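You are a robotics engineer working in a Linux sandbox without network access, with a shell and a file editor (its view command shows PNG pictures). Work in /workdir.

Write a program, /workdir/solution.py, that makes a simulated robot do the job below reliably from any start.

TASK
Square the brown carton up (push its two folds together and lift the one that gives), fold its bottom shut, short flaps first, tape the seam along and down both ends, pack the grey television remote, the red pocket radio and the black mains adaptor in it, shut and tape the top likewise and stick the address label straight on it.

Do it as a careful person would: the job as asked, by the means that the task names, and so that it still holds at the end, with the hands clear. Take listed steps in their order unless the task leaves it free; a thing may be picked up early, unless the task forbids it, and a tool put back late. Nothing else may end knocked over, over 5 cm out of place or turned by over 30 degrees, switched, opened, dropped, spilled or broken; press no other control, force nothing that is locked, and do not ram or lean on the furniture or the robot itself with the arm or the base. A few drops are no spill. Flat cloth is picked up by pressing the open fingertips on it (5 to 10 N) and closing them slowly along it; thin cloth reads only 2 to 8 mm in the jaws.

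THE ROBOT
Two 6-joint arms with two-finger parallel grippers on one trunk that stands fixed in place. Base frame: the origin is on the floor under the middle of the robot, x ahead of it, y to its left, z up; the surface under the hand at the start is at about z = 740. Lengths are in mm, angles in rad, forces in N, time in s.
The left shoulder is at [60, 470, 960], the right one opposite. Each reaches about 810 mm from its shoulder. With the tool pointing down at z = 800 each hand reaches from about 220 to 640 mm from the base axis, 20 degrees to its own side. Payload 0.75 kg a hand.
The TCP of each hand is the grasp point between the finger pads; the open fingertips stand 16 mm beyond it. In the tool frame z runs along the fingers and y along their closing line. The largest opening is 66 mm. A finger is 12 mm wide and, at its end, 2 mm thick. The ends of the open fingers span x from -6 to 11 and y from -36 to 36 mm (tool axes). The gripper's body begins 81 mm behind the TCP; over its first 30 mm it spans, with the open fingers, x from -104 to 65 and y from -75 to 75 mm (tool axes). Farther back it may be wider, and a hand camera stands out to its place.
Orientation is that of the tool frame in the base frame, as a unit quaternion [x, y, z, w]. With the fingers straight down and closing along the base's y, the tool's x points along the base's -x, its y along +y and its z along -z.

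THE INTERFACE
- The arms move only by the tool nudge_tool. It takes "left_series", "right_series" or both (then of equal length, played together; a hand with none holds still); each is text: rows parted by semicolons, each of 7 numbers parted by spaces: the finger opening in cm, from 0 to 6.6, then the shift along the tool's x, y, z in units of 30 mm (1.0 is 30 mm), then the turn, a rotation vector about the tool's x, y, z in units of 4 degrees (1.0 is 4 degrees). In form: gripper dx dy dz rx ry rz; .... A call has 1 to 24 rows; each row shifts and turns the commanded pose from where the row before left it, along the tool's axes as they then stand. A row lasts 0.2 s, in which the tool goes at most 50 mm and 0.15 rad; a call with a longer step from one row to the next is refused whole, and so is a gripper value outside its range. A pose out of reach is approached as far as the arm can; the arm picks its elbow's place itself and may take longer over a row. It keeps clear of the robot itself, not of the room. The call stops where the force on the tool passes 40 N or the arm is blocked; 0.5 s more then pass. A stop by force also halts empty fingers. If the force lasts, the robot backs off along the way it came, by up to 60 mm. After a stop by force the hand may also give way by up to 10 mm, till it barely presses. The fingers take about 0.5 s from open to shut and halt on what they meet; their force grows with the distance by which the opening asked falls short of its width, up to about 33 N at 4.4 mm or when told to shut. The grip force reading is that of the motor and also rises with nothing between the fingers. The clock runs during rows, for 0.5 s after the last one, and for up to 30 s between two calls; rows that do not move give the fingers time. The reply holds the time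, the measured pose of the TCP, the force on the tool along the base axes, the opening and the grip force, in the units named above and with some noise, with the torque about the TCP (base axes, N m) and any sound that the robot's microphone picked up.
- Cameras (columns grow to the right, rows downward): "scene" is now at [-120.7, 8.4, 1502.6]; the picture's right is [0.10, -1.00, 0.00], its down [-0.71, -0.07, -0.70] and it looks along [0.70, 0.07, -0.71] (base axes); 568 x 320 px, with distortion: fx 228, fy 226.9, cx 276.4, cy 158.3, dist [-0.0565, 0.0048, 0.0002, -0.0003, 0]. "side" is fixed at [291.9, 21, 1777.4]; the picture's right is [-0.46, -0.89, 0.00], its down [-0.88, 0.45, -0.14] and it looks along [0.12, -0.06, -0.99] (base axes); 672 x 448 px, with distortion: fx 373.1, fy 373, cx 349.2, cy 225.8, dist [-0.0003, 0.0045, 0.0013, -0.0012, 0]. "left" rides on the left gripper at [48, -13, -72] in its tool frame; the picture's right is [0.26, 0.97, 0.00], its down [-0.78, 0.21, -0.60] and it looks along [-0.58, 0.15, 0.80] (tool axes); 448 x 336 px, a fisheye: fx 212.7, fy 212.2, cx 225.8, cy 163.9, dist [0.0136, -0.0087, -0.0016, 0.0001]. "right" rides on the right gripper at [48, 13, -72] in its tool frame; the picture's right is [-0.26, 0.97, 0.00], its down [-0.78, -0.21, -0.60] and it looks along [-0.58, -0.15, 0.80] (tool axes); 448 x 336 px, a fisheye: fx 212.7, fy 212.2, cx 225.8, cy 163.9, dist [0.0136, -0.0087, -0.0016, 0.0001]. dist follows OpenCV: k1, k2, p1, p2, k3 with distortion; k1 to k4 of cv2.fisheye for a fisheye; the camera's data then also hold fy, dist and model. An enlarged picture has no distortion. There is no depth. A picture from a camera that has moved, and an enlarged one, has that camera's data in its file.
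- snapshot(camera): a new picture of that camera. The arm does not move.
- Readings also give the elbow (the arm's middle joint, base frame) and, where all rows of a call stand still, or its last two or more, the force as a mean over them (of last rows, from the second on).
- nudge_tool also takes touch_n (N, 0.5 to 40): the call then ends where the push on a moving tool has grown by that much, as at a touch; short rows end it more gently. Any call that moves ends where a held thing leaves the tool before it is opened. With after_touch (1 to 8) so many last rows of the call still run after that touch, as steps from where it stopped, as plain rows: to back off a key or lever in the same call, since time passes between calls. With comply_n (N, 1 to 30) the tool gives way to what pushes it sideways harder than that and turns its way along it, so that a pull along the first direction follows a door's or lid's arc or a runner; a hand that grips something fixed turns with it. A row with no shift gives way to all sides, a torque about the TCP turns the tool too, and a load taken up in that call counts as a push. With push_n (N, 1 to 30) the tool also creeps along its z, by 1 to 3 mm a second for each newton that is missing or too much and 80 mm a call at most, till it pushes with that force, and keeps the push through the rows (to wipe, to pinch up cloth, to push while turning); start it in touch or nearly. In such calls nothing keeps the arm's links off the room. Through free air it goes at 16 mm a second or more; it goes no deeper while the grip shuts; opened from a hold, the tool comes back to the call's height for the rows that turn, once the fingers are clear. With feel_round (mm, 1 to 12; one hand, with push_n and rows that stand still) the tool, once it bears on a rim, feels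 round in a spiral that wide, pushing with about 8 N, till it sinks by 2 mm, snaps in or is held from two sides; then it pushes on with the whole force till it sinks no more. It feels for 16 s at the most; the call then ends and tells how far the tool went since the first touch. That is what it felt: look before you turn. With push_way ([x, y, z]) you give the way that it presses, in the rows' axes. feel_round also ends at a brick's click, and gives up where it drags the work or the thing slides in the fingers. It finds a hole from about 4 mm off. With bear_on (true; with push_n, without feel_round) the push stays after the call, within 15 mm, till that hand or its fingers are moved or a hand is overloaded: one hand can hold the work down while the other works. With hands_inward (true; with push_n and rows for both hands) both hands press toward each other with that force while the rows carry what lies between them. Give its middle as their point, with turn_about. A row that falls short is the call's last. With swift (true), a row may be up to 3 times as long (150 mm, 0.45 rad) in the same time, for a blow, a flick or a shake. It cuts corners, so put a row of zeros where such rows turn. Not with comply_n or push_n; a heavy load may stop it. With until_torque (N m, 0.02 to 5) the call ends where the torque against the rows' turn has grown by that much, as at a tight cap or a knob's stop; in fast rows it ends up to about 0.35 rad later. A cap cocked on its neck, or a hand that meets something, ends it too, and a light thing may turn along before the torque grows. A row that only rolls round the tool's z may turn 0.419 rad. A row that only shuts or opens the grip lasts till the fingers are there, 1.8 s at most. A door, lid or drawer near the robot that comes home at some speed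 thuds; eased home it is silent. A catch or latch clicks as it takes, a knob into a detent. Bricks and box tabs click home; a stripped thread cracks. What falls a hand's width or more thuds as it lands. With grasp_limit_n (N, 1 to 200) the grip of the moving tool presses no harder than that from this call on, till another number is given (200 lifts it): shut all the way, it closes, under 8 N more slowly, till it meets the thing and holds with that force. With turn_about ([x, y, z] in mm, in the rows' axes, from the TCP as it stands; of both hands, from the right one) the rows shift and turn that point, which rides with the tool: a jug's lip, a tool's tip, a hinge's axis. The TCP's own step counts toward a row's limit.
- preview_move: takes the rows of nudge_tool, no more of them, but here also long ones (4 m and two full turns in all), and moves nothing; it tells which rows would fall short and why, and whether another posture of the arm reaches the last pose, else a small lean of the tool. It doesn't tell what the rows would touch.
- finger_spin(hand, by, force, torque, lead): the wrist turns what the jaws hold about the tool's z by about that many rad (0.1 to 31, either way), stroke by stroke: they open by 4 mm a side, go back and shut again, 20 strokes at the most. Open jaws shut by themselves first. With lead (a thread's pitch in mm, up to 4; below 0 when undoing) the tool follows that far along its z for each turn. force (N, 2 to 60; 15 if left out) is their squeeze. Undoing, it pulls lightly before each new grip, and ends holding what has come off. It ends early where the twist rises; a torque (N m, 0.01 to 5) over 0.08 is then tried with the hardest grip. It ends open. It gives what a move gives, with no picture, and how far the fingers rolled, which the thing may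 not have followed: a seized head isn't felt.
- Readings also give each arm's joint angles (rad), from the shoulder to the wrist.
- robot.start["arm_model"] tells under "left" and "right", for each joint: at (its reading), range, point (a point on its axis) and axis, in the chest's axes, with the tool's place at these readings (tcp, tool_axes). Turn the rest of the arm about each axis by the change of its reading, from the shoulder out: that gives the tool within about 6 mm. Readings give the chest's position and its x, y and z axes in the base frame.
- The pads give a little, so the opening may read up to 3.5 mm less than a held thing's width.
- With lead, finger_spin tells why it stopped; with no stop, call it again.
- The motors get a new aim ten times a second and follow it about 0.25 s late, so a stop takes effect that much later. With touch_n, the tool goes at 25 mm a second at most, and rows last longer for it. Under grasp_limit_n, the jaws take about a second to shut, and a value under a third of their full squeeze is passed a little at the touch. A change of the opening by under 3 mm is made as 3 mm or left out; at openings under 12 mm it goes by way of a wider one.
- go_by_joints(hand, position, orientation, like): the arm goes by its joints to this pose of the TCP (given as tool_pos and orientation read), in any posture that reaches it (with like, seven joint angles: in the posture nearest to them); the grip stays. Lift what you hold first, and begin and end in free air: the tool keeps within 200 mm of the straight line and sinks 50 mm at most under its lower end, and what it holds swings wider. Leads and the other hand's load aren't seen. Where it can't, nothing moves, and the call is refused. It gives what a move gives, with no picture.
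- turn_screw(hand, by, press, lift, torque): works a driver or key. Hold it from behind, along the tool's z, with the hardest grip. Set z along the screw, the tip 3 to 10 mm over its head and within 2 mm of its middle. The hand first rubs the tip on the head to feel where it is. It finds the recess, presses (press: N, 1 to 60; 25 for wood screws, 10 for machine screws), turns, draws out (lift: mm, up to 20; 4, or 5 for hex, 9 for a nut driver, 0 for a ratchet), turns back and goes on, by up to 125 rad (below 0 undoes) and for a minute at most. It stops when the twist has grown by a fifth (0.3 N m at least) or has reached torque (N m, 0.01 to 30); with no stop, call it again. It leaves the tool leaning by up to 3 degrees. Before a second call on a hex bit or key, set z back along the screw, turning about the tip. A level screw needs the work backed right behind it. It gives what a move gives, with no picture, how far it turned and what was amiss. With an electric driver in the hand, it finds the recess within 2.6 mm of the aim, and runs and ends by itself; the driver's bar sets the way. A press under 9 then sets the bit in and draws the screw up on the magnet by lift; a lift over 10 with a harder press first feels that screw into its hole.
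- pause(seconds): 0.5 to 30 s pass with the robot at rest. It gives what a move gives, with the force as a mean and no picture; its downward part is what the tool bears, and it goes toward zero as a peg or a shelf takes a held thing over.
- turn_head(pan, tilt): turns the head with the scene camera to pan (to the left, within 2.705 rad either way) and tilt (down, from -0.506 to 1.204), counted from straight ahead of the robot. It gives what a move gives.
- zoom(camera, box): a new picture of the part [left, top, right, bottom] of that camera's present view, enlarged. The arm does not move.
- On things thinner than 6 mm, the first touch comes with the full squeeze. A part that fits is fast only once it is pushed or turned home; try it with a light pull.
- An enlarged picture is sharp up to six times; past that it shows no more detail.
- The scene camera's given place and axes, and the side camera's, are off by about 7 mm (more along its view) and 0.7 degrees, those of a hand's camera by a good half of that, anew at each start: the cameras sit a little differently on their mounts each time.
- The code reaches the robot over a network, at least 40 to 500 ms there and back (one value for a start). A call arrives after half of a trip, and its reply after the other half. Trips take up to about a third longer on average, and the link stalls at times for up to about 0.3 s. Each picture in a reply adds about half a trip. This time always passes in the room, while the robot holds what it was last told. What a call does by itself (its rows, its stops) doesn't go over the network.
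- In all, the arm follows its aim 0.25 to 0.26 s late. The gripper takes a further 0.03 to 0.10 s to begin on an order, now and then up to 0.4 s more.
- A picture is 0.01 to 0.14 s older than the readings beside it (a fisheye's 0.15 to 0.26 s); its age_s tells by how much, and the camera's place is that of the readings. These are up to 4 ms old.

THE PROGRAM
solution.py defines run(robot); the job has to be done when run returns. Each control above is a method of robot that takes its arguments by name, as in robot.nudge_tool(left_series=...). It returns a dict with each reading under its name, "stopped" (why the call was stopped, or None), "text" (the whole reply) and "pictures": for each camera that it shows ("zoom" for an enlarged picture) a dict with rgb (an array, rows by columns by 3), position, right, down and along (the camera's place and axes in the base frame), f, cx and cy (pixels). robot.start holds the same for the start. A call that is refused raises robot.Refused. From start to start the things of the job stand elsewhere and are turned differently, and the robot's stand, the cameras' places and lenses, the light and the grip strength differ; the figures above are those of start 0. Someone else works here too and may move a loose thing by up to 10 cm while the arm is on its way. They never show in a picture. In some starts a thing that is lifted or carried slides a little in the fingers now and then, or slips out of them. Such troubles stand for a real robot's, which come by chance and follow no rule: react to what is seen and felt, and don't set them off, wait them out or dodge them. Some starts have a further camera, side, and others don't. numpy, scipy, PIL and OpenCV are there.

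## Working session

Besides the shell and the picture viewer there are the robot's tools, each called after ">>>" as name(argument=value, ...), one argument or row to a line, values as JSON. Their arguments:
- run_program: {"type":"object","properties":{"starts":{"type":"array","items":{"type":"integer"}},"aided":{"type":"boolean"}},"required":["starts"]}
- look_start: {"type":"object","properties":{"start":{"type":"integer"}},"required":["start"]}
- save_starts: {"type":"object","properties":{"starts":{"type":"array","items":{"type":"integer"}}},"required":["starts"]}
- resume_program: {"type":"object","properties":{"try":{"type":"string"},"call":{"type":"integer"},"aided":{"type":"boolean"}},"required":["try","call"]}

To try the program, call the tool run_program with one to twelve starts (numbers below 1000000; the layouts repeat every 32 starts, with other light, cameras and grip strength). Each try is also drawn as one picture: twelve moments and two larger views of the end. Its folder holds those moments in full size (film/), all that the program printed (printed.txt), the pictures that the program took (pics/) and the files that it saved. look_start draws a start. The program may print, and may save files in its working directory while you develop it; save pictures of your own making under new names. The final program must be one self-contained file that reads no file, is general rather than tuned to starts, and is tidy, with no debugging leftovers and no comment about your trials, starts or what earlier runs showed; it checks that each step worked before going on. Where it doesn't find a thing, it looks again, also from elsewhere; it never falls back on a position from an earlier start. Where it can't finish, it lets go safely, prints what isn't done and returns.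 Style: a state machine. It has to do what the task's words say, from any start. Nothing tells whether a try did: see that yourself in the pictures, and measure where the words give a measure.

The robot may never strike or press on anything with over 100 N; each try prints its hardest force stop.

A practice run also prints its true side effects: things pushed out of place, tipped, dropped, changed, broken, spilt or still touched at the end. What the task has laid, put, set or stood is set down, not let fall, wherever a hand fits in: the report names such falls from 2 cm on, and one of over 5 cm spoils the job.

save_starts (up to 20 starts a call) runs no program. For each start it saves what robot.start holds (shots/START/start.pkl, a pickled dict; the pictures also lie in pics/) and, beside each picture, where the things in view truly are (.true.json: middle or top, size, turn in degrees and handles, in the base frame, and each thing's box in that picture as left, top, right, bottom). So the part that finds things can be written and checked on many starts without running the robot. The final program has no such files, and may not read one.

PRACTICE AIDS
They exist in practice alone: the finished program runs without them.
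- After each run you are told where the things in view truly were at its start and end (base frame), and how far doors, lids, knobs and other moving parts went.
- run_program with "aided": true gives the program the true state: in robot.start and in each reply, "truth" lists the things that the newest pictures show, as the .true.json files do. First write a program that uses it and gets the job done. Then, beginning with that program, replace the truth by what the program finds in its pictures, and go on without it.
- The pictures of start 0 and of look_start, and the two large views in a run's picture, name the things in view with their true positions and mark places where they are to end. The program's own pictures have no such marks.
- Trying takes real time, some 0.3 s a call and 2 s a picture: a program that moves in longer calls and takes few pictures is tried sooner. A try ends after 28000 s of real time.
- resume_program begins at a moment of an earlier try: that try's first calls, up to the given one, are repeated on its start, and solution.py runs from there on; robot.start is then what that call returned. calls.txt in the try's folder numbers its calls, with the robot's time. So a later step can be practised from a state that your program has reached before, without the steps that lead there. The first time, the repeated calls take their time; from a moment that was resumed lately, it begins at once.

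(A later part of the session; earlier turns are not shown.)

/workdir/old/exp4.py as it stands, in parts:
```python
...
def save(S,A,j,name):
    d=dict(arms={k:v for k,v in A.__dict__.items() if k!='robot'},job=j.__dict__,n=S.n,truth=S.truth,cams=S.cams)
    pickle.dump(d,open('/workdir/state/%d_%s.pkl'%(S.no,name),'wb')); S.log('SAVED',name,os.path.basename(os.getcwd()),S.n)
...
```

```bash
cd /workdir; cat src/b_things.py src/e_job.py
```

```text
# ---------------------------------------------------------------- the things of the job

HALF_LONG, HALF_WIDE = 113.5, 78.5
CARD, WALL, FLAP = 3.5, 92.0, 75.5
ITEMS = {'remote': (150, 44, 20), 'radio': (105, 56, 28), 'adaptor': (76, 46, 30)}
GUN_GRIP = np.array([-200.0, 34, -7])
GUN_TO_TOOL = np.diag([-1.0, 1, -1]) @ rot(Y, 22)
GUN_MASS, GUN_WEIGHT = np.array([80.0, 15, 0]), 3.8
ROLLER = 12.0


class Place:
    """A level frame: its origin, u along the thing and away from the robot, v to the left."""

    def __init__(self, origin, yaw):
        self.origin = np.array(origin, float)
        self.yaw = yaw
        self.u, self.v = heading(yaw), heading(yaw + 90)

    def at(self, along=0.0, across=0.0, up=0.0):
        return self.origin + along * self.u + across * self.v + up * Z

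    def local(self, p):
        return np.array([self.u, self.v, Z]) @ (p - self.origin)


def holding_gun(roller, axes):
    """The tool pose for a pose of the gun, whose axes run to its nose, to its roll and along its roller."""
    return roller + axes @ GUN_GRIP, axes @ GUN_TO_TOOL


def gun_axes(travel, lean):
    """The gun nose down, with the nose leading by lean degrees along the way that it travels."""
    nose, roll = travel * sind(lean) - Z * cosd(lean), -travel * cosd(lean) - Z * sind(lean)
    return np.stack([nose, roll, np.cross(nose, roll)], 1)


# ---------------------------------------------------------------- the job

class Job:
    """The state machine. Each state is a method that does one step, checks it and names the next state."""

    def __init__(self, robot):
        self.arms = Arms(robot)
        self.eyes = Eyes(self.arms)
        self.state = 'survey'
        self.upright = False
        self.packed = []
        self.site = self.box = self.gun = None

    def rim(self):
        """The height of the upper long flaps' hinges."""
        return TABLE + WALL + (CARD if self.upright else FLAP)

    def find_box(self):
        self.box = self.eyes.box(self.rim())
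        return self.box

    def survey(self):
        self.eyes.calibrate()
        self.arms.park()
        feeder = self.eyes.feeder()
        self.site = Place([feeder.origin[0] - 280, -175, TABLE], -10)
        return 'square'

    def square(self):
        """The left hand backs one fold. The right pushes the other, lifts it and leads it over, past upright."""
        arms, flat = self.arms, self.eyes.flat()
        pusher = leaning(flat.v, 11, flat.v)

        def left(across, up, tilt):
            return by_tip(flat.at(0, 110 + across, up), leaning(-flat.v, tilt, -flat.u))

        def right(across, up):
            return by_tip(flat.at(0, across - 260, up), pusher)

        def arc(angle, up=0):
            return right((160.5 if angle < 70 else 163.5) - 140 * cosd(angle), 140.5 * sind(angle) + up)

        arms.fly({'left': left(12, 60, 14), 'right': right(-2, 60)}, {'left': 40, 'right': 21})
        arms.move({'left': [left(12, 12, 14)], 'right': [right(-2, 14)]}, speed=80)
        arms.creep({'left': [left(12, -2, 14)], 'right': [right(-2, 1)]})
        arms.go('right', right(22, 1), right(30, 9), right(30, 31), right(32, 41), speed=40, steady=True)
        rise = ((25, 20, 0), (40, 28, 1), (55, 34, 3), (68, 38, 8), (78, 42, 16), (88, 46, 24), (96, 48, 28))
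        arms.move({'right': [arc(angle) for angle, _, _ in rise],
                   'left': [left(12 - 0.15 * up, 2 + up, tilt) for _, tilt, up in rise]}, speed=70)
        arms.go('right', arc(96, -5))
        arms.go('left', left(82, 80, 48), left(150, 180, 35))
        arms.go('right', *[arc(angle) for angle in (100, 110, 120, 130)], speed=70)
        arms.call('pause', seconds=7)
        arms.go('right', *[arc(angle, 8) for angle in (120, 110, 100, 90, 80)], speed=60)
        arms.shift('right', 100 * Z - 10 * flat.v)
        arms.park()
        return 'stand'

    def stand(self):
        """Takes the lying tube by its upper bottom flap and stands it on its top flaps."""
        arms, tube = self.arms, self.eyes.tube()
        pivot, goal = tube.at(121), self.site.at(0, HALF_WIDE)

        def pose(part, tip, back=0):
            axes = rot(Z, tube.yaw + (self.site.yaw - 90 - tube.yaw) * part) @ rot(Y, tip)
            p = pivot + (goal - pivot) * min(1, 1.5 * part) + axes @ [-211 - back, 0, 155.3]
            return p, axes @ frame(rot(Y, 15 - tip / 6) @ X, -Z)

        def raised(pose, by):
            return pose[0] + by * Z, pose[1]

        arms.fly({'right': raised(pose(0, 0, 70), 120)}, {'right': 50})
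        arms.go('right', pose(0, 0, 70))
        arms.creep({'right': [pose(0, 0)]}, speed=90)
        arms.grip('right', 0)
        arms.go('right', *[raised(pose(*step), 8) for step in ((0, 15), (0.15, 30), (0.4, 45), (0.65, 58), (0.85, 68), (1, 76))])
        arms.go('right', pose(1, 83))
        arms.creep({'right': [pose(1, 90)]})
        arms.grip('right', 40)
        arms.shift('right', 90 * Z)
        arms.park('right')
        return 'fold_short'

    def fold_short(self):
        for end in (-1, 1):
            self.crease_short(self.find_box(), end)
            self.arms.park('right')
        return 'fold_long'

    def crease_short(self, box, end):
        """Turns a short flap in by pinching it, lays it flat and then overbends it, so that it stays down."""
        arms, out = self.arms, end * box.u
        lean = 0.12 if end > 0 else 0
        hinge = box.at(110 * end, 8 + 70 * lean, -4.5)

        def axes(tilt):
            return frame(out * sind(tilt) - Z * cosd(tilt) + lean * box.v, -box.u)

        def on_flap(angle, radius, tilt, opening, up=0):
            face = hinge + radius * (Z * cosd(angle) - out * sind(angle)) + CARD * (out * cosd(angle) + Z * sind(angle))
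            return by_tip(face - opening / 2 * (out * cosd(tilt) + Z * sind(tilt)) + up * Z, axes(tilt))

        def over(inward, up):
            return by_tip(hinge - inward * out + up * Z, axes(0))

        def creep(*poses, grip=None):
            arms.creep({'right': poses}, None if grip is None else {'right': grip})

        arms.fly({'right': over(0, 100)}, {'right': 50})
        creep(over(-2, 52))
        arms.grip('right', 0)
        creep(*[on_flap(angle, 52, angle, CARD, -1) for angle in (8, 16, 25)])
        creep(*[on_flap(angle, 52, angle, CARD, -2) for angle in (33, 41, 50)])
        creep(on_flap(53, 52, 42, 24, -2), grip=24)
        creep(on_flap(60, 52, 30, 45, -2), grip=45)
        creep(on_flap(70, 50, 0, 45))
        creep(on_flap(85, 48, 0, 45), on_flap(105, 46, 0, 45))
        arms.go('right', over(60, 30), over(45, 80), over(10, 80), grip=52)
        arms.go('right', over(10, 10), speed=90)
        depth, opening = (20, 32) if self.upright else (23, 21)
        creep(over(12, -depth))
        arms.go('right', over(opening / 2 - 2.5, -depth), grip=opening, steady=True)
        arms.call('pause', seconds=3.5)
        arms.grip('right', 44)
        arms.go('right', over(14, 100))

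    def beside_flap(self, box, hand, angle, off=0.0, radius=55):
        """The pose with a fingertip on the outer face of a long flap, or off it."""
        side = 1 if hand == 'left' else -1
        tip = box.at(0, side * (75 - radius * sind(angle) + (9.5 + off) * cosd(angle)), radius * cosd(angle) + CARD * sind(angle))
        if hand == 'right':
            return by_tip(tip, leaning(box.v, 35, box.u))
        axes = self.holder(box)
        return by_tip(tip + 30 * axes[:, 1] - 20 * box.u, axes)

    @staticmethod
    def holder(box):
        """The left hand's axes for work on the carton's lid."""
        towards = heading(box.yaw - 55)
        return leaning(towards, 40, np.cross(Z, towards))

    def fold_long(self):
        """Both hands fold the long flaps at once. The left then holds them down, a finger on each."""
        arms, box = self.arms, self.find_box()

        def both(*steps):
            return {h: [self.beside_flap(box, h, *step) for step in steps] for h in HANDS}

        first = -40 if self.upright else 0
        clear = {h: poses[0] for h, poses in both((first, 35)).items()}
        arms.fly({h: (p + 50 * Z, axes) for h, (p, axes) in clear.items()}, {'left': 60, 'right': 50})
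        arms.move(both((first, 35), (first, 12)))
        for angle in range(first + 20, 81, 20):
            arms.creep(both((angle - 10,), (angle,)), speed=70)
        arms.creep({'left': [self.beside_flap(box, 'left', 82)], 'right': [self.beside_flap(box, 'right', 94)]})
        arms.creep({'left': [by_tip(box.at(-70, 0, 12), self.holder(box))]})
        arms.creep({'left': [by_tip(box.at(-70, 0, 5), self.holder(box))]})
        arms.press({'left': -14 * Z})
        arms.shift('right', 60 * Z - 40 * box.v)
        arms.park('right')
        return 'take_gun'

    def gun_way(self):
        """Tool poses from the gun lying in its place to the gun hanging nose down just over the table."""
        poses = []
        for part in np.linspace(0, 1, 13):
            axes = rot(Z, self.gun.yaw + (-95 - self.gun.yaw) * part) @ rot(Y, 90 * part)
            roller = self.gun.origin + (np.array([self.site.origin[0] + 55, -440, 0]) - self.gun.origin) * part
            height = TABLE + 30 * cosd(90 * part) + ROLLER * sind(90 * part) + 25 * max(0, part - 0.6)
            poses.append(holding_gun(at_height(roller, height), axes))
        return poses

    def take_gun(self):
        arms = self.arms
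        self.gun = self.eyes.gun()
        way = self.gun_way()
        p, axes = way[0]
        arms.fly({'right': (p + 90 * Z, axes)}, {'right': 66})
        arms.shift('right', -60 * Z)
        arms.creep({'right': [way[0]]})
        arms.grip('right', 0, rows=4)
        arms.go('right', *way[1:])
        arms.shift('right', 220 * Z)
        return 'tape'

    def roller(self):
        p, axes = self.arms.pose('right')
        return p - axes @ GUN_TO_TOOL.T @ GUN_GRIP

    def bearing(self, normal):
        """The force with which a surface bears the roller, from the torque on the wrist less the gun's weight."""
        p, axes = self.arms.pose('right')
        weight = np.cross(axes @ GUN_TO_TOOL.T @ GUN_MASS, -GUN_WEIGHT * Z)
        torque = 1000 * np.array(self.arms.reply['right_wrist_torque']) - weight
        return torque @ axes[:, 2] / (np.cross(self.roller() - p, normal) @ axes[:, 2])

    def tape(self):
        """Rolls the tape up the far end, along the seam and down the near end, and cuts it there."""
        arms, box = self.arms, self.find_box()
        lid = Place(box.at(up=CARD), box.yaw)

        def gun(along, up, lean):
            return holding_gun(lid.at(along, 0, up), gun_axes(-lid.u, lean))

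        def roll(*steps):
            arms.go('right', *[gun(*step) for step in steps], speed=50, spin=25, steady=True)

        def where():
            return lid.local(self.roller())[::2]

        def bear(spot, lean, normal, way, force, most):
            """Rolls to a spot and pushes on along a way till the roller bears with that force. Gives the new spot."""
            roll((*spot, lean))
            for _ in range(4):
                step = min(10, most, 6 * (force - self.bearing(normal)))
                if step < 2:
                    break
                spot, most = spot + step * unit(way), most - step
                roll((*spot, lean))
            return spot

        out = HALF_LONG + ROLLER
        arms.go('right', gun(out + 28, 70, 15), gun(out + 22, -40, 15))
        arms.creep({'right': [gun(out + 10, -50, 15)]})
        far = bear((out - 22, -50), 15, lid.u, (-1, 0), 4, 18)[0]
        roll((far, -20, 15))
        top = 6
        for _ in range(12):
            roll((far, top, 15))
            if self.bearing(lid.u) > 1.2:
                top += 3.5
            elif far > 88:
                far, top = far - 10, top + 1
            else:
                break
        top = bear((far - 4, top - 20), 15, Z, (0, -1), 5, 12)[1]
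        if where()[1] < 0:
            raise Trouble('the roller is not on the lid')
        top = bear((55, top), 15, Z, (0, -1), 5, 6)[1]
        roll((35, top, 12))
        axes = self.holder(box)
        arms.shift('left', 45 * Z)
        arms.go('left', by_tip(lid.at(25, 58, 45), axes), by_tip(lid.at(25, 58, 14), axes), grip=20)
        arms.creep({'left': [by_tip(lid.at(25, 58, 2), axes)]})
        arms.press({'left': -16 * Z})
        roll((-15, top, -15))
        top = bear((-55, top), -40, Z, (0, -1), 5, 10)[1]
        top = bear((-90, top), -48, Z, (0, -1), 5, 6)[1]
        roll((-out + 2, top, -52))
        roll((-out - 6, top - 2, -56), (-out - 4, -18, -58))
        spot = bear((14 - out, -12), -58, -lid.u, (1, 0.5), 4.2, 22)

        def depth():
            """The gun gives in the jaws, so that the roller sits lower by as much as the wall holds it back."""
            along, up = where()
            return up - 1.3 * max(0, along + out)

        for _ in range(2):
            spot = spot + np.array([0, max(-45, -60 - depth())])
            roll((*spot, -58))
        pivot = np.array([-out, -60])
        arms.heard('snap')
        for tilt in (10, 18, 25, 32):
            turned = pivot + rz(-tilt * DEG)[:2, :2] @ (spot - pivot)
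            roll((*turned, tilt - 58))
            if arms.heard('snap'):
                break
        roll((-out - 12, -55, tilt - 58))
        arms.shift('right', 110 * Z)
        arms.shift('left', 70 * Z)
        arms.park('left')
        return 'return_gun'

    def return_gun(self):
        arms = self.arms
        way = self.gun_way()[::-1]
        p, axes = way[0]
        arms.go('right', (p + (self.rim() + 50 - TABLE) * Z, axes))
        arms.go('right', (p + 15 * Z, axes))
        arms.creep({'right': way[:1]})
        arms.go('right', *way[1:], steady=True)
        arms.grip('right', 66, rows=4)
        arms.shift('right', 90 * Z)
        arms.park('right')
        return 'label' if self.upright else 'turn_over'

    def turn_over(self):
        """The hands press the long walls between them, lift the carton, roll it over and set it down."""
        arms, box = self.arms, self.find_box()
        middle = box.at(up=-70)
        goal = at_height(self.site.origin, 2 * TABLE + FLAP + WALL + CARD - middle[2])

        def hands(*steps):
            poses = {h: [] for h in HANDS}
            for part, up, off in steps:
                turned = rot(Z, box.yaw + (self.site.yaw - box.yaw) * part) @ rot(Y, -180 * part)
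                for h, side in (('left', 1), ('right', -1)):
                    tilt = 60 + 60 * part
                    tip = middle + (goal - middle) * part + up * Z + side * (HALF_WIDE + off + 6 * abs(cosd(tilt))) * turned[:, 1]
                    poses[h].append(by_tip(tip, turned @ leaning(-side * Y, tilt, -side * X)))
            return poses

        arms.fly({h: poses[0] for h, poses in hands((0, 110, 50)).items()}, dict.fromkeys(HANDS, 50))
        arms.move(hands((0, 0, 25)))
        arms.creep(hands((0, 0, 8)))
        arms.move(hands((0, 0, -7)), speed=30, steady=True)
        arms.move(hands((0, 60, -7), *[(part, 75 + 25 * part, -7) for part in np.linspace(0, 1, 13)], (1, 15, -7)), speed=100, spin=30, steady=True)
        arms.move(hands((1, -3, -7)), speed=40, steady=True)
        arms.move(hands((1, -3, 25)), speed=60)
        arms.move(hands((1, 130, 50)))
        arms.park()
        self.upright = True
        return 'spread'

    def spread(self):
        """Bends the long flaps outward, which makes room for the hand."""
        arms, box = self.arms, self.find_box()

        def both(*steps):
            return {h: [self.beside_flap(box, h, *step) for step in steps] for h in HANDS}

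        inside = {h: poses[0] for h, poses in both((0, -38)).items()}
        arms.fly({h: (p + 60 * Z, axes) for h, (p, axes) in inside.items()}, {'left': 60, 'right': 50})
        arms.move(both((0, -38)))
        arms.move(both((-15, -22), (-30, -22), (-45, -22, 50), (-60, -30, 45)), speed=60)
        arms.call('pause', seconds=2)
        arms.move({h: [(arms.target(h)[0] + 110 * Z, arms.target(h)[1])] for h in HANDS})
        arms.park()
        return 'pack'

    def lift_item(self, hand, name, item, tilt=0):
        arms = self.arms
        axes = leaning(item.u, tilt, item.v)
        arms.fly({hand: by_tip(item.at(up=120), axes)}, {hand: 66})
        arms.go(hand, by_tip(item.at(up=45), axes))
        arms.creep({hand: [by_tip(item.at(up=7), axes)]})
        arms.grip(hand, 0, rows=4)
        if abs(arms.width(hand) + 1.5 - ITEMS[name][1]) > 6:
            raise Trouble('the %s is not in the jaws' % name)

    def pack(self):
        arms = self.arms
        items = {name: self.eyes.item(name) for name in ITEMS if name not in self.packed}
        if not items:
            return 'fold_short'
        name = min(items, key=lambda n: np.linalg.norm(items[n].origin - SHOULDER['right']))
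        item, box = items[name], self.find_box()
        along, across, tilt = {'remote': (0, 38, 10), 'radio': (-42, -33, 0), 'adaptor': (55, -33, 25)}[name]
        if not postures('right', *by_tip(item.at(up=7), leaning(item.u, tilt, item.v)), spare=15):
            self.lift_item('left', name, item)
            relay = Place([self.site.origin[0] - 30, 10, TABLE], 0)
            axes = leaning(X, 0, Y)
            arms.shift('left', 50 * Z)
            arms.go('left', by_tip(relay.at(up=57), axes), by_tip(relay.at(up=17), axes))
            arms.creep({'left': [by_tip(relay.at(up=6), axes)]})
            arms.grip('left', 66)
            arms.shift('left', 100 * Z)
            arms.park('left')
            return 'pack'
        self.lift_item('right', name, item, tilt)
        floor = Place(at_height(box.origin, TABLE + 2 * CARD), box.yaw)
        axes = rot(box.u, 15 * np.sign(across)) @ leaning(box.u, tilt, box.v)
        arms.go('right', by_tip(item.at(up=70), leaning(item.u, tilt, item.v)), by_tip(item.at(-20, -45, 200), leaning(item.u, tilt, item.v)),
                by_tip(floor.at(along * 0.7, across * 0.6, 195), axes))
        arms.go('right', by_tip(floor.at(along, across * 0.8, 90), axes), by_tip(floor.at(along, across, 35), axes), speed=90)
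        arms.creep({'right': [by_tip(floor.at(along, across, 12), axes)]}, speed=40)
        arms.grip('right', min(66, ITEMS[name][1] + 12))
        arms.go('right', by_tip(floor.at(along, across * 0.8, 60), axes), by_tip(floor.at(along * 0.7, across * 0.6, 195), axes))
        arms.park('right')
        self.packed.append(name)
        return 'pack'

    def label(self):
        return 'done'
```

```bash
cd /workdir; cat dev.py; cat solution.py; cat lg.sh; cat sub.py; cat mont.py
```

```text
"""Dev harness: loads src/*.py into one namespace, adds logging, truth and stage snapshots."""
import os,re,sys,glob,pickle,threading,time,traceback,types
_m=types.ModuleType('job'); sys.modules['job']=_m; NS=_m.__dict__
for f in sorted(glob.glob('/workdir/src/*.py')): exec(compile(open(f).read(),f,'exec'),NS)
globals().update({k:v for k,v in NS.items() if not k.startswith('__')})
import util
def f0(v): return '['+' '.join('%.0f'%x for x in np.ravel(v))+']'
def f1(v): return '['+' '.join('%.1f'%x for x in np.ravel(v))+']'
def f2(v): return '['+' '.join('%.2f'%x for x in np.ravel(v))+']'
def watchdog(limit):
    def kill(): time.sleep(limit); print('WATCHDOG',flush=True); os._exit(3)
    threading.Thread(target=kill,daemon=True).start()
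class Spy:
    """Wraps the robot: counts calls, keeps the truth, logs."""
    def __init__(s,robot,limit):
        watchdog(limit); s.r=robot; s.start=robot.start; s.Refused=robot.Refused; s.n=0; s.out=open('log.txt','w'); s.truth={}; s.t=robot.start.get('time_s',0)
        s.no=int(re.search(r'start(\d+)',os.getcwd()).group(1)); s.take(robot.start); s.cams={}; s.job=None; s.watch={}; s.last=''
    def log(s,*a): print(*a,file=s.out,flush=True)
    def take(s,r):
        s.t=r.get('time_s',s.t)
        for t in r.get('truth') or []: s.truth[t['name'].replace('brown carton ','')]=dict(t,t=s.t)
        return r
    def __getattr__(s,name):
        def f(**k):
            s.n+=1; r=s.take(getattr(s.r,name)(**k))
            e=[l for l in r['text'].split('\n') if l.startswith('heard')]
            if r.get('stopped'): e.append('STOP '+str(r['stopped'])[:90])
            if e: s.log('     #%d '%s.n+' / '.join(e)[:200])
            return r
        return f
    def rep(s,tag,hands=('left','right'),box=True):
        a=s.job.arms; t='#%d %s'%(s.n,tag)
        for h in hands:
            p,R=a.pose(h); c,C=a.target(h); tip=p+16*R[:,2]
            if s.job.state=='tape' and h=='right': tip=s.job.box.local(s.job.roller())-[0,0,3.5]
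            g=s.truth.get('red tape gun')
            if s.job.state in('take_gun','tape','return_gun') and h=='right' and g and g['t']==s.t and a.width(h)<35:
                G=R@GUN_TO_TOOL.T; c0=np.array(g['centre'],float); d=G.T@(np.array(g['handles'][0])-c0); an=wrap(azimuth(d)-azimuth([-93,-17]))
                N=c0+G@rot(Z,an)@[140,-51,1]; t+=' gun%s a%.0f T%.2f d%.0f'%(f0(G.T@(N-s.job.roller())),an,np.array(a.reply['right_wrist_torque'])@R[:,2],1000*(a.sent[h]-a.read(h))[5])
            t+=' |%s%s e%s F%s w%.0f'%(h[0].upper(),f0(tip),f0(p-c),f0(a.reply[h+'_ft_force']),a.width(h))
        b=s.box() if box else ''
        s.log(t+(b if b!=s.last else '')); s.last=b
    def dump(s):
        cams={k:dict(v,rgb=np.zeros(v['rgb'].shape[:2]+(0,))) for k,v in s.cams.items()}
        j=s.job; d=dict(arms={k:v for k,v in j.arms.__dict__.items() if k!='robot'},job={k:v for k,v in j.__dict__.items() if k not in('arms','eyes')},
            eyes={k:v for k,v in j.eyes.__dict__.items() if k not in('arms','S')},n=s.n,t=s.t,truth=s.truth,cams=cams)
        d['arms']['reply']={k:v for k,v in j.arms.reply.items() if k!='pictures'}
        pickle.dump(d,open('/workdir/state/%s_%d.pkl'%(os.path.basename(os.getcwd()),s.n),'wb'))
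    def box(s):
        T=s.truth; t=' ||'; new=lambda n:n in T and T[n]['t']==s.t
        if new('inside'): t+=' in%s y%.0f'%(f0(T['inside']['top']),wrap(T['inside']['yaw'],180))
        elif new('brown carton'): c=T['brown carton']; t+=' C%s y%.0f'%(f0(c['centre']),c['yaw'])
        if new('brown carton') and T['brown carton']['tilt']!=90: t+=' t%s'%T['brown carton']['tilt']
        for n in ('left wall','right wall','back wall'):
            if new(n): t+=' sq%.0f'%(T[n]['now'] if n[0]!='b' else 180-T[n]['now']); break
        for n in sorted(T):
            if 'flap' in n and 'brown' not in n and new(n) and abs(T[n]['now'])>1.5 and abs(T[n]['now']-90)>1.5: t+=' %s%.0f'%(''.join(w[0] for w in n.split()[:2]),T[n]['now'])
        return t
    def look(s,P,size,cam='side'):
        try:
            if cam not in s.cams: s.cams[cam]=s.snapshot(camera=cam)['pictures'][cam]
        except s.Refused: return s.look(P,size,'scene')
        p=s.cams[cam]; uv=util.project(p,P)[0]; hw=size/2*p['f']/((np.asarray(P)-p['position'])@p['along'])
        H,W=p['rgb'].shape[:2]; hw=min(hw,W/2); hh=hw*H/W
        u=np.clip(uv[0],hw,W-hw); v=np.clip(uv[1],hh,H-hh)
        s.zoom(camera=cam,box=[max(0,int(u-hw)),max(0,int(v-hh)),min(W,int(u+hw)),min(H,int(v+hh))])
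_play=Arms.play
def play(self,paths,*a,**k):
    r=_play(self,paths,*a,**k); S=self.robot
    fr=[f for f in traceback.extract_stack() if f.filename.endswith('job.py')]
    fr=[f for f in fr if f.name not in('creep','roll','bear')] or fr
    tag='%s:%d'%(fr[-1].name,fr[-1].lineno) if fr else '?'
    S.rep(tag,list(paths))
    w=S.watch.get(S.job.state)
    if w: S.look(self.tip(list(paths)[-1]) if len(w)>2 else S.job.site.at(up=100),*w[:2])
    return r
Arms.play=play
NAMES={'remote':'grey television remote','radio':'red pocket radio','adaptor':'black mains adaptor'}
class TrueEyes:
    def __init__(s,arms): s.arms=arms; s.S=arms.robot
    def see(s): s.arms.call('snapshot',camera='scene'); return s.S.truth
    def calibrate(s):
        x=np.load('/workdir/cal/%d.npy'%s.S.no); A=s.arms; A.offset={'left':x[:6],'right':x[12:18]}
        for h in HANDS: A.halted(h)
        A.call('turn_head',pan=-0.25,tilt=0.85)
    def feeder(s): t=s.see()['address label']; return Place(np.array(t['centre'])+[26,0,0],t['yaw']+90)
    def label(s): t=s.see()['address label']; return Place(t['centre'],t['yaw']+90)
    def flat(s): c=s.see()['inside']; y=c['yaw']+90; return Place(at_height(np.array(c['top'])+40*heading(y),TABLE),y)
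    tube=flat
    def box(s,rim): c=s.see()['inside']; return Place(at_height(c['top'],rim),wrap(c['yaw'],180))
    def gun(s): t=s.see()['red tape gun']; return Place(np.array(t['centre'])+rot(Z,t['yaw'])@[140,-51,1],t['yaw'])
    def item(s,name): t=s.see()[NAMES[name]]; return Place(at_height(t['centre'],TABLE),wrap(t['yaw']+90,180))
def drive(robot,limit=1200,until=(),watch={},true=True,state=None,end=None):
    S=Spy(robot,limit); S.watch=watch
    if true: NS['Eyes']=TrueEyes
    j=S.job=Job(S)
    if robot.start.get('time_s',0)>0:
        for f in sorted(glob.glob('/workdir/state/*_start%d_*.pkl'%S.no),reverse=True):
            d=pickle.load(open(f,'rb'))
            if abs(d['t']-robot.start['time_s'])<.05 if 't' in d else abs(d['arms']['reply']['time_s']-robot.start['time_s'])<3 and np.allclose(d['arms']['reply']['right_joint angles']+d['arms']['reply']['left_joint angles'],robot.start['right_joint angles']+robot.start['left_joint angles'],atol=.01): break
        else: raise SystemExit('no state')
        S.log('resumed',f)
        j.arms.__dict__.update(d['arms']); j.__dict__.update(d['job']); j.eyes.__dict__.update(d['eyes']); S.n=d['n']; S.truth=d['truth']; S.cams=d['cams']; S.t=j.arms.reply['time_s']
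    if state: j.state=state
    try:
        for _ in range(60):
            S.dump(); S.log('== %s call %d t %.0f'%(j.state,S.n,S.t))
            if j.state=='done' or j.state in until: break
            j.state=getattr(j,j.state)()
            if j.site is not None: S.look(j.site.at(up=80),600)
        if end: end(S,j)
    except Exception: S.log(''.join(l for l in traceback.format_exc().split('\n') if 'e_job' in l or not l.startswith(' '))[-500:])
    return S,j
import sys; sys.path.insert(0,'/workdir')
from dev import *
def run(robot):
    drive(robot,600,until=('spread',),watch={'turn_over':(600,'side')})
#!/bin/bash
# usage: lg.sh start from to   (call numbers)
d=$(ls -d /workdir/runs/${RUN:-*}_start$1 | sort -V | tail -1)
awk -v a=${2:-0} -v b=${3:-99999} '{n=$0; if(match(n,/#[0-9]+/)){k=substr(n,RSTART+1,RLENGTH-1)+0}} k>=a&&k<=b' $d/log.txt | sed -E 's/ w(66|50|60|40)//g; s/^ +#[0-9]+ /   /; s/stopped in row [0-9]+ //; s/ e\[-?[012] -?[012] -?[012]\]//g' | cut -c1-${W:-190}
def sub(f,a,b,n=1):
    f={'j':'src/e_job.py','a':'src/a_base.py','b':'src/b_things.py','c':'src/c_vision.py','d':'src/d_eyes.py'}.get(f,f)
    s=open(f).read(); assert a in s,a; open(f,'w').write(s.replace(a,b) if n==0 else s.replace(a,b,n))
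import sys
from PIL import Image, ImageDraw
def mont(fs,out='m.png',cols=2,w=672):
    ims=[Image.open(f).convert('RGB') for f in fs]
    ims=[im.resize((w,int(im.height*w/im.width)),Image.LANCZOS) for im in ims]
    h=max(im.height for im in ims)
    rows=(len(ims)+cols-1)//cols
    W=Image.new('RGB',(w*min(cols,len(ims)),h*rows))
    for k,im in enumerate(ims):
        ImageDraw.Draw(im).text((3,3),fs[k].split('/')[-1][:-4],fill=(0,255,255))
        W.paste(im,((k%cols)*w,(k//cols)*h))
    W.save(out)
if __name__=='__main__':
    a=sys.argv[1:]
    mont(a[2:],'m.png',int(a[0]),int(a[1]))
```

```bash
cd /workdir; RUN=039 ./lg.sh 13 93 200; ls runs/039_start13 runs/039_start13/pics | head -80; cat dry.py
```

```text
#95 tape:225 gun[-3 4 -4] a0 T-0.01 d12 |R[144 -1 -50] e[-2 2 -11] F[4 1 1] w22 || in[360 -158 901] y-8 sq92 ft3
#96 tape:226 gun[-3 5 -3] a0 T-0.02 d6 |R[135 0 -57] e[2 2 -8] F[21 4 -13] w22
#97 tape:227 gun[-1 12 -3] a2 T-0.67 d42 |R[116 -2 -52] e[7 -5 0] F[23 4 -11] w22
   heard: rip
#98 tape:228 gun[-1 13 -4] a3 T-0.66 d37 |R[115 -2 -24] e[8 -4 -2] F[2 -2 -14] w22
#99 tape:231 gun[-0 12 -4] a2 T-0.33 d16 |R[110 -3 7] e[5 -3 2] F[0 -2 -11] w22 || in[360 -157 901] y-8 sq92 ft3
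#100 tape:231 gun[-0 13 -4] a3 T-0.26 d17 |R[109 -2 8] e[5 -2 -1] F[-0 -1 -13] w22
#101 tape:231 gun[-1 14 -3] a3 T-0.07 d5 |R[106 -1 12] e[4 -0 -2] F[0 -1 -13] w22
#102 tape:231 gun[-1 8 -4] a1 T0.04 d-3 |R[96 -2 12] e[4 -0 -3] F[19 4 -9] w22
#103 tape:231 gun[-1 9 -4] a1 T0.02 d-4 |R[85 -0 14] e[3 1 -2] F[20 5 -9] w22
   heard: snap, rip
#104 tape:238 gun[-2 4 -4] a-0 T0.51 d-35 |R[80 2 10] e[3 -3 14] F[5 1 8] w22
   heard: rip
#105 tape:241 gun[-3 -1 -4] a-1 T0.42 d-33 |R[55 1 9] e[3 -3 12] F[16 3 -2] w22
   heard: rip
#106 tape:242 gun[-2 1 -3] a-1 T0.42 d-25 |R[37 4 9] e[4 -1 13] F[14 4 -2] w22
   heard: rip
#107 tape:244 |L[287 -153 956] e[-3 2 -4] F[0 1 -8] || in[360 -157 901] y-8 sq92 ft4
#108 tape:245 |L[393 -101 926] e[-0 3 1] F[2 -5 6] w20 || in[360 -157 901] y-8 sq92 ft3
#109 tape:246 |L[395 -105 915] F[2 -2 9] w20 || in[360 -159 901] y-8 sq92 ft2
#110 tape:247 |L[394 -104 915] F[3 -6 20] w20
   heard: rip, rip
#111 tape:248 gun[-0 1 -3] a-1 T-0.18 d3 |R[-10 4 10] e[1 -2 15] F[12 4 0] w22 || in[360 -158 901] y-8 sq92 ft2
   heard: rip
#112 tape:249 gun[2 5 -2] a1 T-0.36 d11 |R[-49 4 9] e[2 0 11] F[11 5 -3] w22
   heard: rip
#113 tape:250 gun[2 4 -2] a1 T-0.40 d12 |R[-85 6 8] e[3 3 11] F[9 8 -6] w22
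   heard: rip
#114 tape:251 gun[1 1 -2] a0 T0.16 d-12 |R[-125 4 -1] e[2 2 7] F[6 7 -7] w22 || in[360 -158 901] y-8 sq92 ft3
#115 tape:252 gun[2 1 -2] a0 T0.37 d-30 |R[-131 5 -18] e[4 5 5] F[2 2 5] w22
#116 tape:253 gun[0 -8 -1] a-2 T0.72 d-43 |R[-121 4 -14] e[-3 3 4] F[-6 -1 -17] w22 || in[360 -157 901] y-8 sq92 ft3
   heard: rip
#117 tape:253 gun[0 -12 -1] a-3 T0.72 d-49 |R[-117 4 -12] e[-2 3 5] F[-7 0 -18] w22
#118 tape:253 gun[-2 -16 -2] a-5 T0.72 d-48 |R[-114 3 -12] e[-3 3 4] F[-8 -0 -19] w23
#119 tape:253 gun[-1 -19 -2] a-5 T0.77 d-54 |R[-111 4 -10] e[-3 3 4] F[-6 0 -18] w23
   heard: rip
#120 tape:262 gun[-3 -22 -2] a-6 T0.86 d-62 |R[-110 4 -43] e[-1 4 4] F[-2 3 5] w23
#121 tape:262 gun[-3 -23 -3] a-6 T0.78 d-48 |R[-110 3 -43] e[-1 4 0] F[-4 7 -19] w23
   heard: snap
#122 tape:267 gun[-3 -23 -2] a-7 T0.79 d-41 |R[-108 3 -43] e[-3 3 3] F[-8 1 -17] w23
#123 tape:270 gun[-2 -22 -2] a-7 T0.36 d-22 |R[-139 3 -54] e[3 2 4] F[4 3 6] w23
#124 tape:271 gun[-2 -24 -3] a-7 T0.26 d-1 |R[-141 -2 48] e[-1 2 -6] F[1 -0 -16] w23
#125 tape:272 |L[396 -103 980] e[1 2 -5] F[0 1 -8] w20 || in[359 -155 901] y-8 sq92
#126 tape:273 |L[331 398 1055] e[2 -3 1] F[10 -3 5]
== return_gun call 127 t 225
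#128 return_gun:280 gun[-3 -8 -6] a-4 T0.18 d6 |R[464 -421 1179] e[-2 -0 -7] F[-14 6 -5] w22
#129 return_gun:281 gun[-3 -9 -5] a-4 T0.06 d-11 |R[464 -421 980] F[-12 5 2] w22
#130 return_gun:282 gun[-3 -9 -6] a-4 T0.02 d-5 |R[465 -421 967] F[-12 5 3] w22
#131 return_gun:283 gun[1 -1 0] a-1 T0.13 d-5 |R[394 -535 748] e[1 3 -0] F[8 0 14] w22
#132 return_gun:284 |R[394 -536 746] F[-1 0 4]
#133 return_gun:285 |R[395 -538 836] e[2 0 -3] F[-3 1 -7]
#134 return_gun:286 |R[325 -538 1056] e[-4 0 2] F[11 -3 6]
== turn_over call 135 t 243
#137 turn_over:305 |L[377 -25 948] F[-12 12 1] |R[340 -285 946] F[3 -2 6]
#139 turn_over:306 |L[373 -49 839] F[-8 10 5] |R[342 -260 839] e[-3 0 1] F[-3 -1 6]
#141 turn_over:307 |L[372 -66 836] F[-11 12 6] |R[347 -243 836] F[-9 -4 6]
#143 turn_over:308 |L[379 -74 830] e[10 7 -7] F[-12 25 5] |R[351 -235 833] e[2 -6 -4] F[-12 -14 7] || in[360 -151 901] y-8 sq92
   STOP (right hand): the force on the tool passed its limit at 44 N (the readin
#146 turn_over:309 |L[398 -91 868] F[4 -3 -8] |R[368 -246 900] F[4 -0 -7] || in[406 -168 901] y-9 sq92
#148 turn_over:310 |L[405 -100 843] e[17 2 32] F[-12 24 6] |R[367 -251 819] e[4 -2 9] F[-11 -12 6] || in[402 -182 907] y-10 t95 sq92
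#150 turn_over:311 |L[397 -77 842] e[4 -7 31] F[15 -14 -8] |R[361 -277 821] e[5 2 11] F[10 1 -11] || in[402 -176 901] y-10 sq92
#152 turn_over:312 |L[400 -46 970] e[2 -0 26] F[1 -2 -7] |R[350 -305 954] e[-2 -1 10] F[1 2 -8]
#154 turn_over:313 |L[326 406 1069] e[-3 5 14] F[11 -3 5] |R[326 -540 1063] e[-4 -2 8] F[0 1 -9]
== spread call 156 t 275
runs/039_start13:
calls.txt
film
film.png
log.txt
pics
printed.txt
solution.py

runs/039_start13/pics:
121_zoom.json
121_zoom.png
122_scene.json
122_scene.png
159_zoom.json
159_zoom.png
169_zoom.json
169_zoom.png
170_scene.json
170_scene.png
172_zoom.json
172_zoom.png
174_zoom.json
174_zoom.png
176_zoom.json
176_zoom.png
178_zoom.json
178_zoom.png
182_zoom.json
182_zoom.png
184_zoom.json
184_zoom.png
186_zoom.json
186_zoom.png
188_zoom.json
188_zoom.png
191_zoom.json
191_zoom.png
192_zoom.json
192_zoom.png
"""Kinematic dry run of the job with ideal arms, for each layout."""
from dev import *
import json
Arms.play=sys.modules['dev']._play
class R:
    class Refused(Exception): pass
    def __init__(s,n):
        s.start=pickle.load(open('shots/%d/start.pkl'%n,'rb')); s.t=0
class DryArms(Arms):
    def play(s,paths,grips=None,**k):
        for h,p in paths.items(): s.aim[h]=p[-1]; s.sent[h]=p[-1]
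        s.opening.update(grips or {}); s.robot.t+=.2*max(map(len,paths.values()))+.9; return True
    def read(s,h): return s.aim[h] if h in s.aim else PARK[h]
    def call(s,*a,**k): return {}
    def width(s,h): return s.w
class DryEyes:
    def __init__(s,arms): s.arms=arms; s.moved=set()
    def calibrate(s): pass
    def feeder(s): return Place(s.T.get('label feeder',{'centre':[s.T['inside']['top'][0]+250,-100,777]})['centre'],0)
    def flat(s): c=s.T['inside']; y=c['yaw']+90; return Place(at_height(np.array(c['top'])+40*heading(y),TABLE),y)
    def tube(s): f=s.flat(); return Place(f.at(0,-30),f.yaw)
    def box(s,rim): return Place(at_height(s.job.site.origin,rim),s.job.site.yaw)
    def gun(s): t=s.T.get('red tape gun',{'centre':[455,-510,769],'yaw':10}); return Place(np.array(t['centre'])+rot(Z,t['yaw'])@[140,-51,1],t['yaw'])
    def item(s,name): t=s.T[NAMES[name]]; return Place(at_height(t['centre'],TABLE),wrap(t['yaw']+90,180))
NS['Arms']=DryArms; NS['Eyes']=DryEyes
for n in map(int,sys.argv[1:]):
    r=R(n); j=Job(r); j.eyes.job=j; j.eyes.T={}
    for f in glob.glob('shots/%d/pics/*.true.json'%n):
        d=json.load(open(f))
        for t in (d if isinstance(d,list) else d['things']): j.eyes.T[t['name'].replace('brown carton ','')]=t
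    out=[]
    for st,up in [('survey',0),('square',0),('stand',0),('fold_short',0),('fold_long',0),('take_gun',0),('tape',0),('return_gun',0),('turn_over',0),('spread',1),('fold_short',1),('fold_long',1),('take_gun',1),('tape',1),('return_gun',1)]:
        j.upright=bool(up)
        try: getattr(j,st)()
        except Trouble as e:
            out.append('%s%d:%d %s'%(st,up,[f.lineno for f in traceback.extract_tb(sys.exc_info()[2]) if 'job' in f.filename][-1],e)); j.arms.aim=dict(PARK)
    print(n,int(r.t),out)
```

View /workdir/m.png

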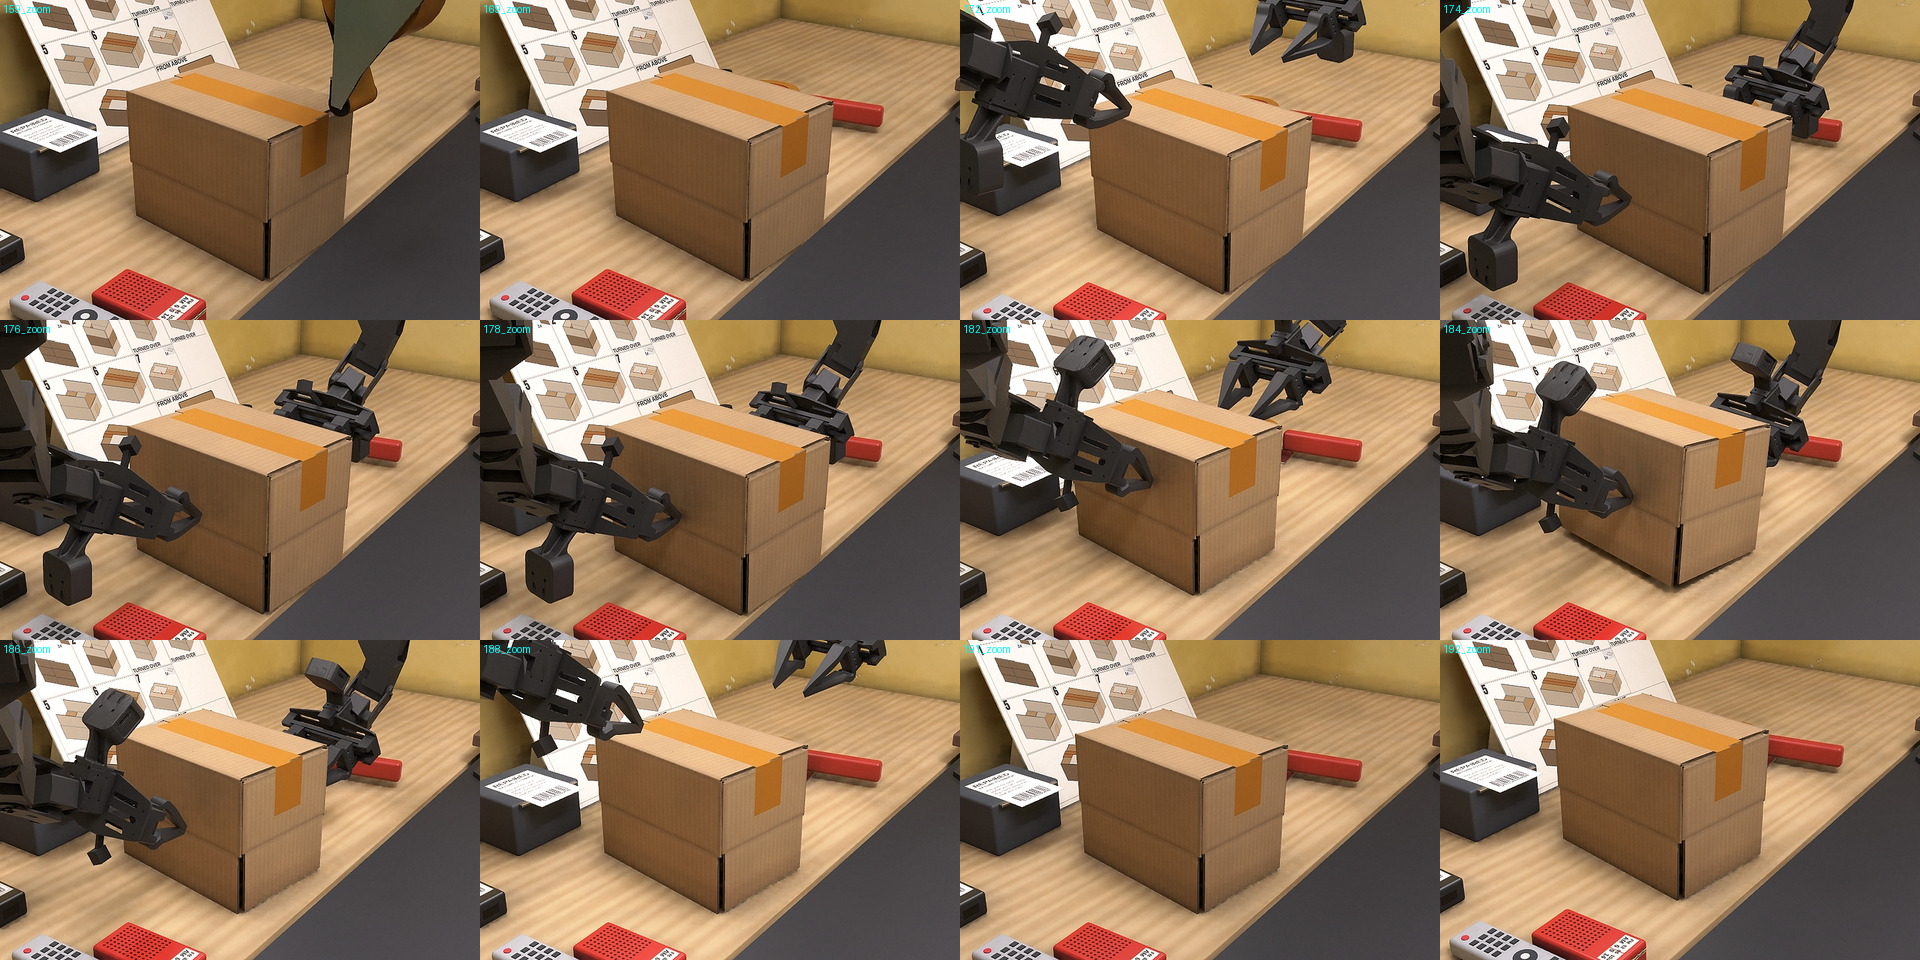

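```bash
cd /workdir; python3 -c "
from PIL import Image
im=Image.open('runs/039_start13/pics/169_zoom.png'); print(im.size)
w,h=im.size
im.crop((int(w*.25),int(h*.15),int(w*.8),int(h*.65))).resize((1100,667),Image.LANCZOS).save('m.png')"; cat runs/039_start13/printed.txt | head -30; cat summary.txt | head -50
```

```text
(672, 448)
0 ['scene', 'right', 'left', 'side'] [0.098, 0.792] [0.1, 0.1, 960.1] [317.0, 158.6, 1061.6] [377.5, -179.6, 995.9]
     brown carton [375.0, -80.0, 742.0] [220.0, 91.0, 4.0] -90.0 [740.0, 743.0] 
     grey television remote [340.0, 175.0, 750.0] [44.0, 150.0, 20.0] -90.0 [740.0, 760.0] 
     brown carton inside [335.0, -80.0, 818.0] [208.0, 138.0] -90.0 None 
     red pocket radio [320.0, 92.0, 754.0] [56.0, 105.0, 28.0] -90.0 [740.0, 768.0] 
     black mains adaptor [495.0, 130.0, 755.0] [46.0, 76.0, 30.0] -90.0 [740.0, 770.0] 
     address label [579.0, -50.0, 815.0] [76.0, 114.0, 0.0] -90.0 [814.0, 816.0] 
     label feeder [605.0, -50.0, 777.0] [120.0, 118.0, 75.0] -90.0 [740.0, 815.0] 
     red tape gun [405.0, -460.0, 769.0] [307.0, 125.0, 58.0] 10.0 [740.0, 798.0] [[316.0, -493.0, 769.0]]
1 ['scene', 'right', 'left', 'side'] [-0.075, 0.714] [-0.1, 0.1, 960.0] [338.3, 105.4, 987.9] [365.3, -203.3, 1050.1]
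     brown carton [477.0, -202.0, 742.0] [220.0, 91.0, 4.0] -92.0 [740.0, 743.0] 
     grey television remote [407.0, 142.0, 750.0] [44.0, 150.0, 20.0] 93.0 [740.0, 760.0] 
     brown carton inside [437.0, -201.0, 818.0] [208.0, 138.0] -92.0 None 
     red pocket radio [424.0, 43.0, 754.0] [56.0, 105.0, 28.0] -76.0 [740.0, 768.0] 
     black mains adaptor [537.0, 67.0, 755.0] [46.0, 76.0, 30.0] -88.0 [740.0, 770.0] 
     address label [653.0, -79.0, 815.0] [76.0, 114.0, 0.0] -97.0 [814.0, 816.0] 
     white spinner cap [595.0, -264.0, 1378.0] [24.0, 24.0, 21.0] -90.0 [1368.0, 1389.0] 
2 ['scene', 'right', 'left', 'side'] [-0.394, 0.986] [-0.1, -0.0, 960.0] [323.3, 144.2, 1065.9] [311.8, -168.0, 1047.2]
     brown carton [422.0, -144.0, 742.0] [220.0, 91.0, 4.0] -103.0 [740.0, 743.0] 
     grey television remote [343.0, 180.0, 750.0] [44.0, 150.0, 20.0] -81.0 [740.0, 760.0] 
     brown carton inside [383.0, -135.0, 818.0] [208.0, 138.0] -103.0 None 
     red pocket radio [372.0, 88.0, 754.0] [56.0, 105.0, 28.0] 79.0 [740.0, 768.0] 
     black mains adaptor [520.0, 129.0, 755.0] [46.0, 76.0, 30.0] -57.0 [740.0, 770.0] 
     address label [604.0, -33.0, 815.0] [76.0, 114.0, 0.0] -86.0 [814.0, 816.0] 
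     label feeder [630.0, -31.0, 777.0] [120.0, 118.0, 75.0] -86.0 [740.0, 815.0] 
3 ['scene', 'right', 'left', 'side'] [0.271, 0.812] [0.1, -0.2, 959.9] [278.0, 82.9, 1052.2] [374.8, -186.2, 1022.2]
     brown carton [473.0, -105.0, 742.0] [220.0, 91.0, 4.0] -103.0 [740.0, 743.0] 
     grey television remote [417.0, 143.0, 750.0] [44.0, 150.0, 20.0] -85.0 [740.0, 760.0] 
     brown carton inside [435.0, -96.0, 818.0] [208.0, 138.0] -103.0 None 
     red pocket radio [316.0, 44.0, 754.0] [56.0, 105.0, 28.0] -55.0 [740.0, 768.0] 
     black mains adaptor [553.0, 102.0, 755.0] [46.0, 76.0, 30.0] -99.0 [740.0, 770.0] 
     address label [649.0, -82.0, 815.0] [76.0, 114.0, 0.0] -97.0 [814.0, 816.0] 
     label feeder [675.0, -85.0, 777.0] [120.0, 118.0, 75.0] -97.0 [740.0, 815.0] 
4 ['scene', 'right', 'left', 'side'] [-0.408, 0.731] [-0.2, 0.2, 960.0] [344.9, 79.2, 1015.0] [364.6, -205.0, 1019.1]
     grey television remote [452.0, 122.0, 750.0] [44.0, 150.0, 20.0] -91.0 [740.0, 760.0] 
     brown carton inside [445.0, -155.0, 818.0] [208.0, 138.0] -83.0 None 
     red pocket radio [473.0, 46.0, 754.0] [56.0, 105.0, 28.0] -102.0 [740.0, 768.0] 
     black mains adaptor [596.0, 50.0, 755.0] [46.0, 76.0, 30.0] -72.0 [740.0, 770.0] 
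     address label [661.0, -90.0, 815.0] [76.0, 114.0, 0.0] -89.0 [814.0, 816.0] 
     red tape gun [494.0, -485.0, 769.0] [307.0, 125.0, 58.0] 8.0 [740.0, 798.0] [[404.0, -515.0, 769.0]]
5 ['scene', 'right', 'left', 'side'] [-0.021, 0.792] [0.0, -0.0, 960.1] [284.9, 54.2, 1054.3] [411.7, -290.9, 982.3]
     brown carton [451.0, -193.0, 742.0] [220.0, 91.0, 4.0] -102.0 [740.0, 743.0] 
     grey television remote [375.0, 76.0, 750.0] [44.0, 150.0, 20.0] -89.0 [740.0, 760.0] 
     brown carton inside [412.0, -184.0, 818.0] [208.0, 138.0] -102.0 None 
     red pocket radio [346.0, -6.0, 754.0] [56.0, 105.0, 28.0] 73.0 [740.0, 768.0] 
     black mains adaptor [569.0, 22.0, 755.0] [46.0, 76.0, 30.0] -122.0 [740.0, 770.0] 
     address label [627.0, -134.0, 815.0] [76.0, 114.0, 0.0] -89.0 [814.0, 816.0] 
     red tape gun [448.0, -531.0, 769.0] [307.0, 125.0, 58.0] 3.0 [740.0, 798.0] [[355.0, -553.0, 769.0]]
6 ['scene', 'right', 'left', 'side'] [-0.365, 0.796] [0.0, 0.0, 959.9] [344.8, 80.0, 1025.2] [353.8, -223.0, 1015.2]
     grey television remote [426.0, 89.0, 750.0] [44.0, 150.0, 20.0] 80.0 [740.0, 760.0] 
```

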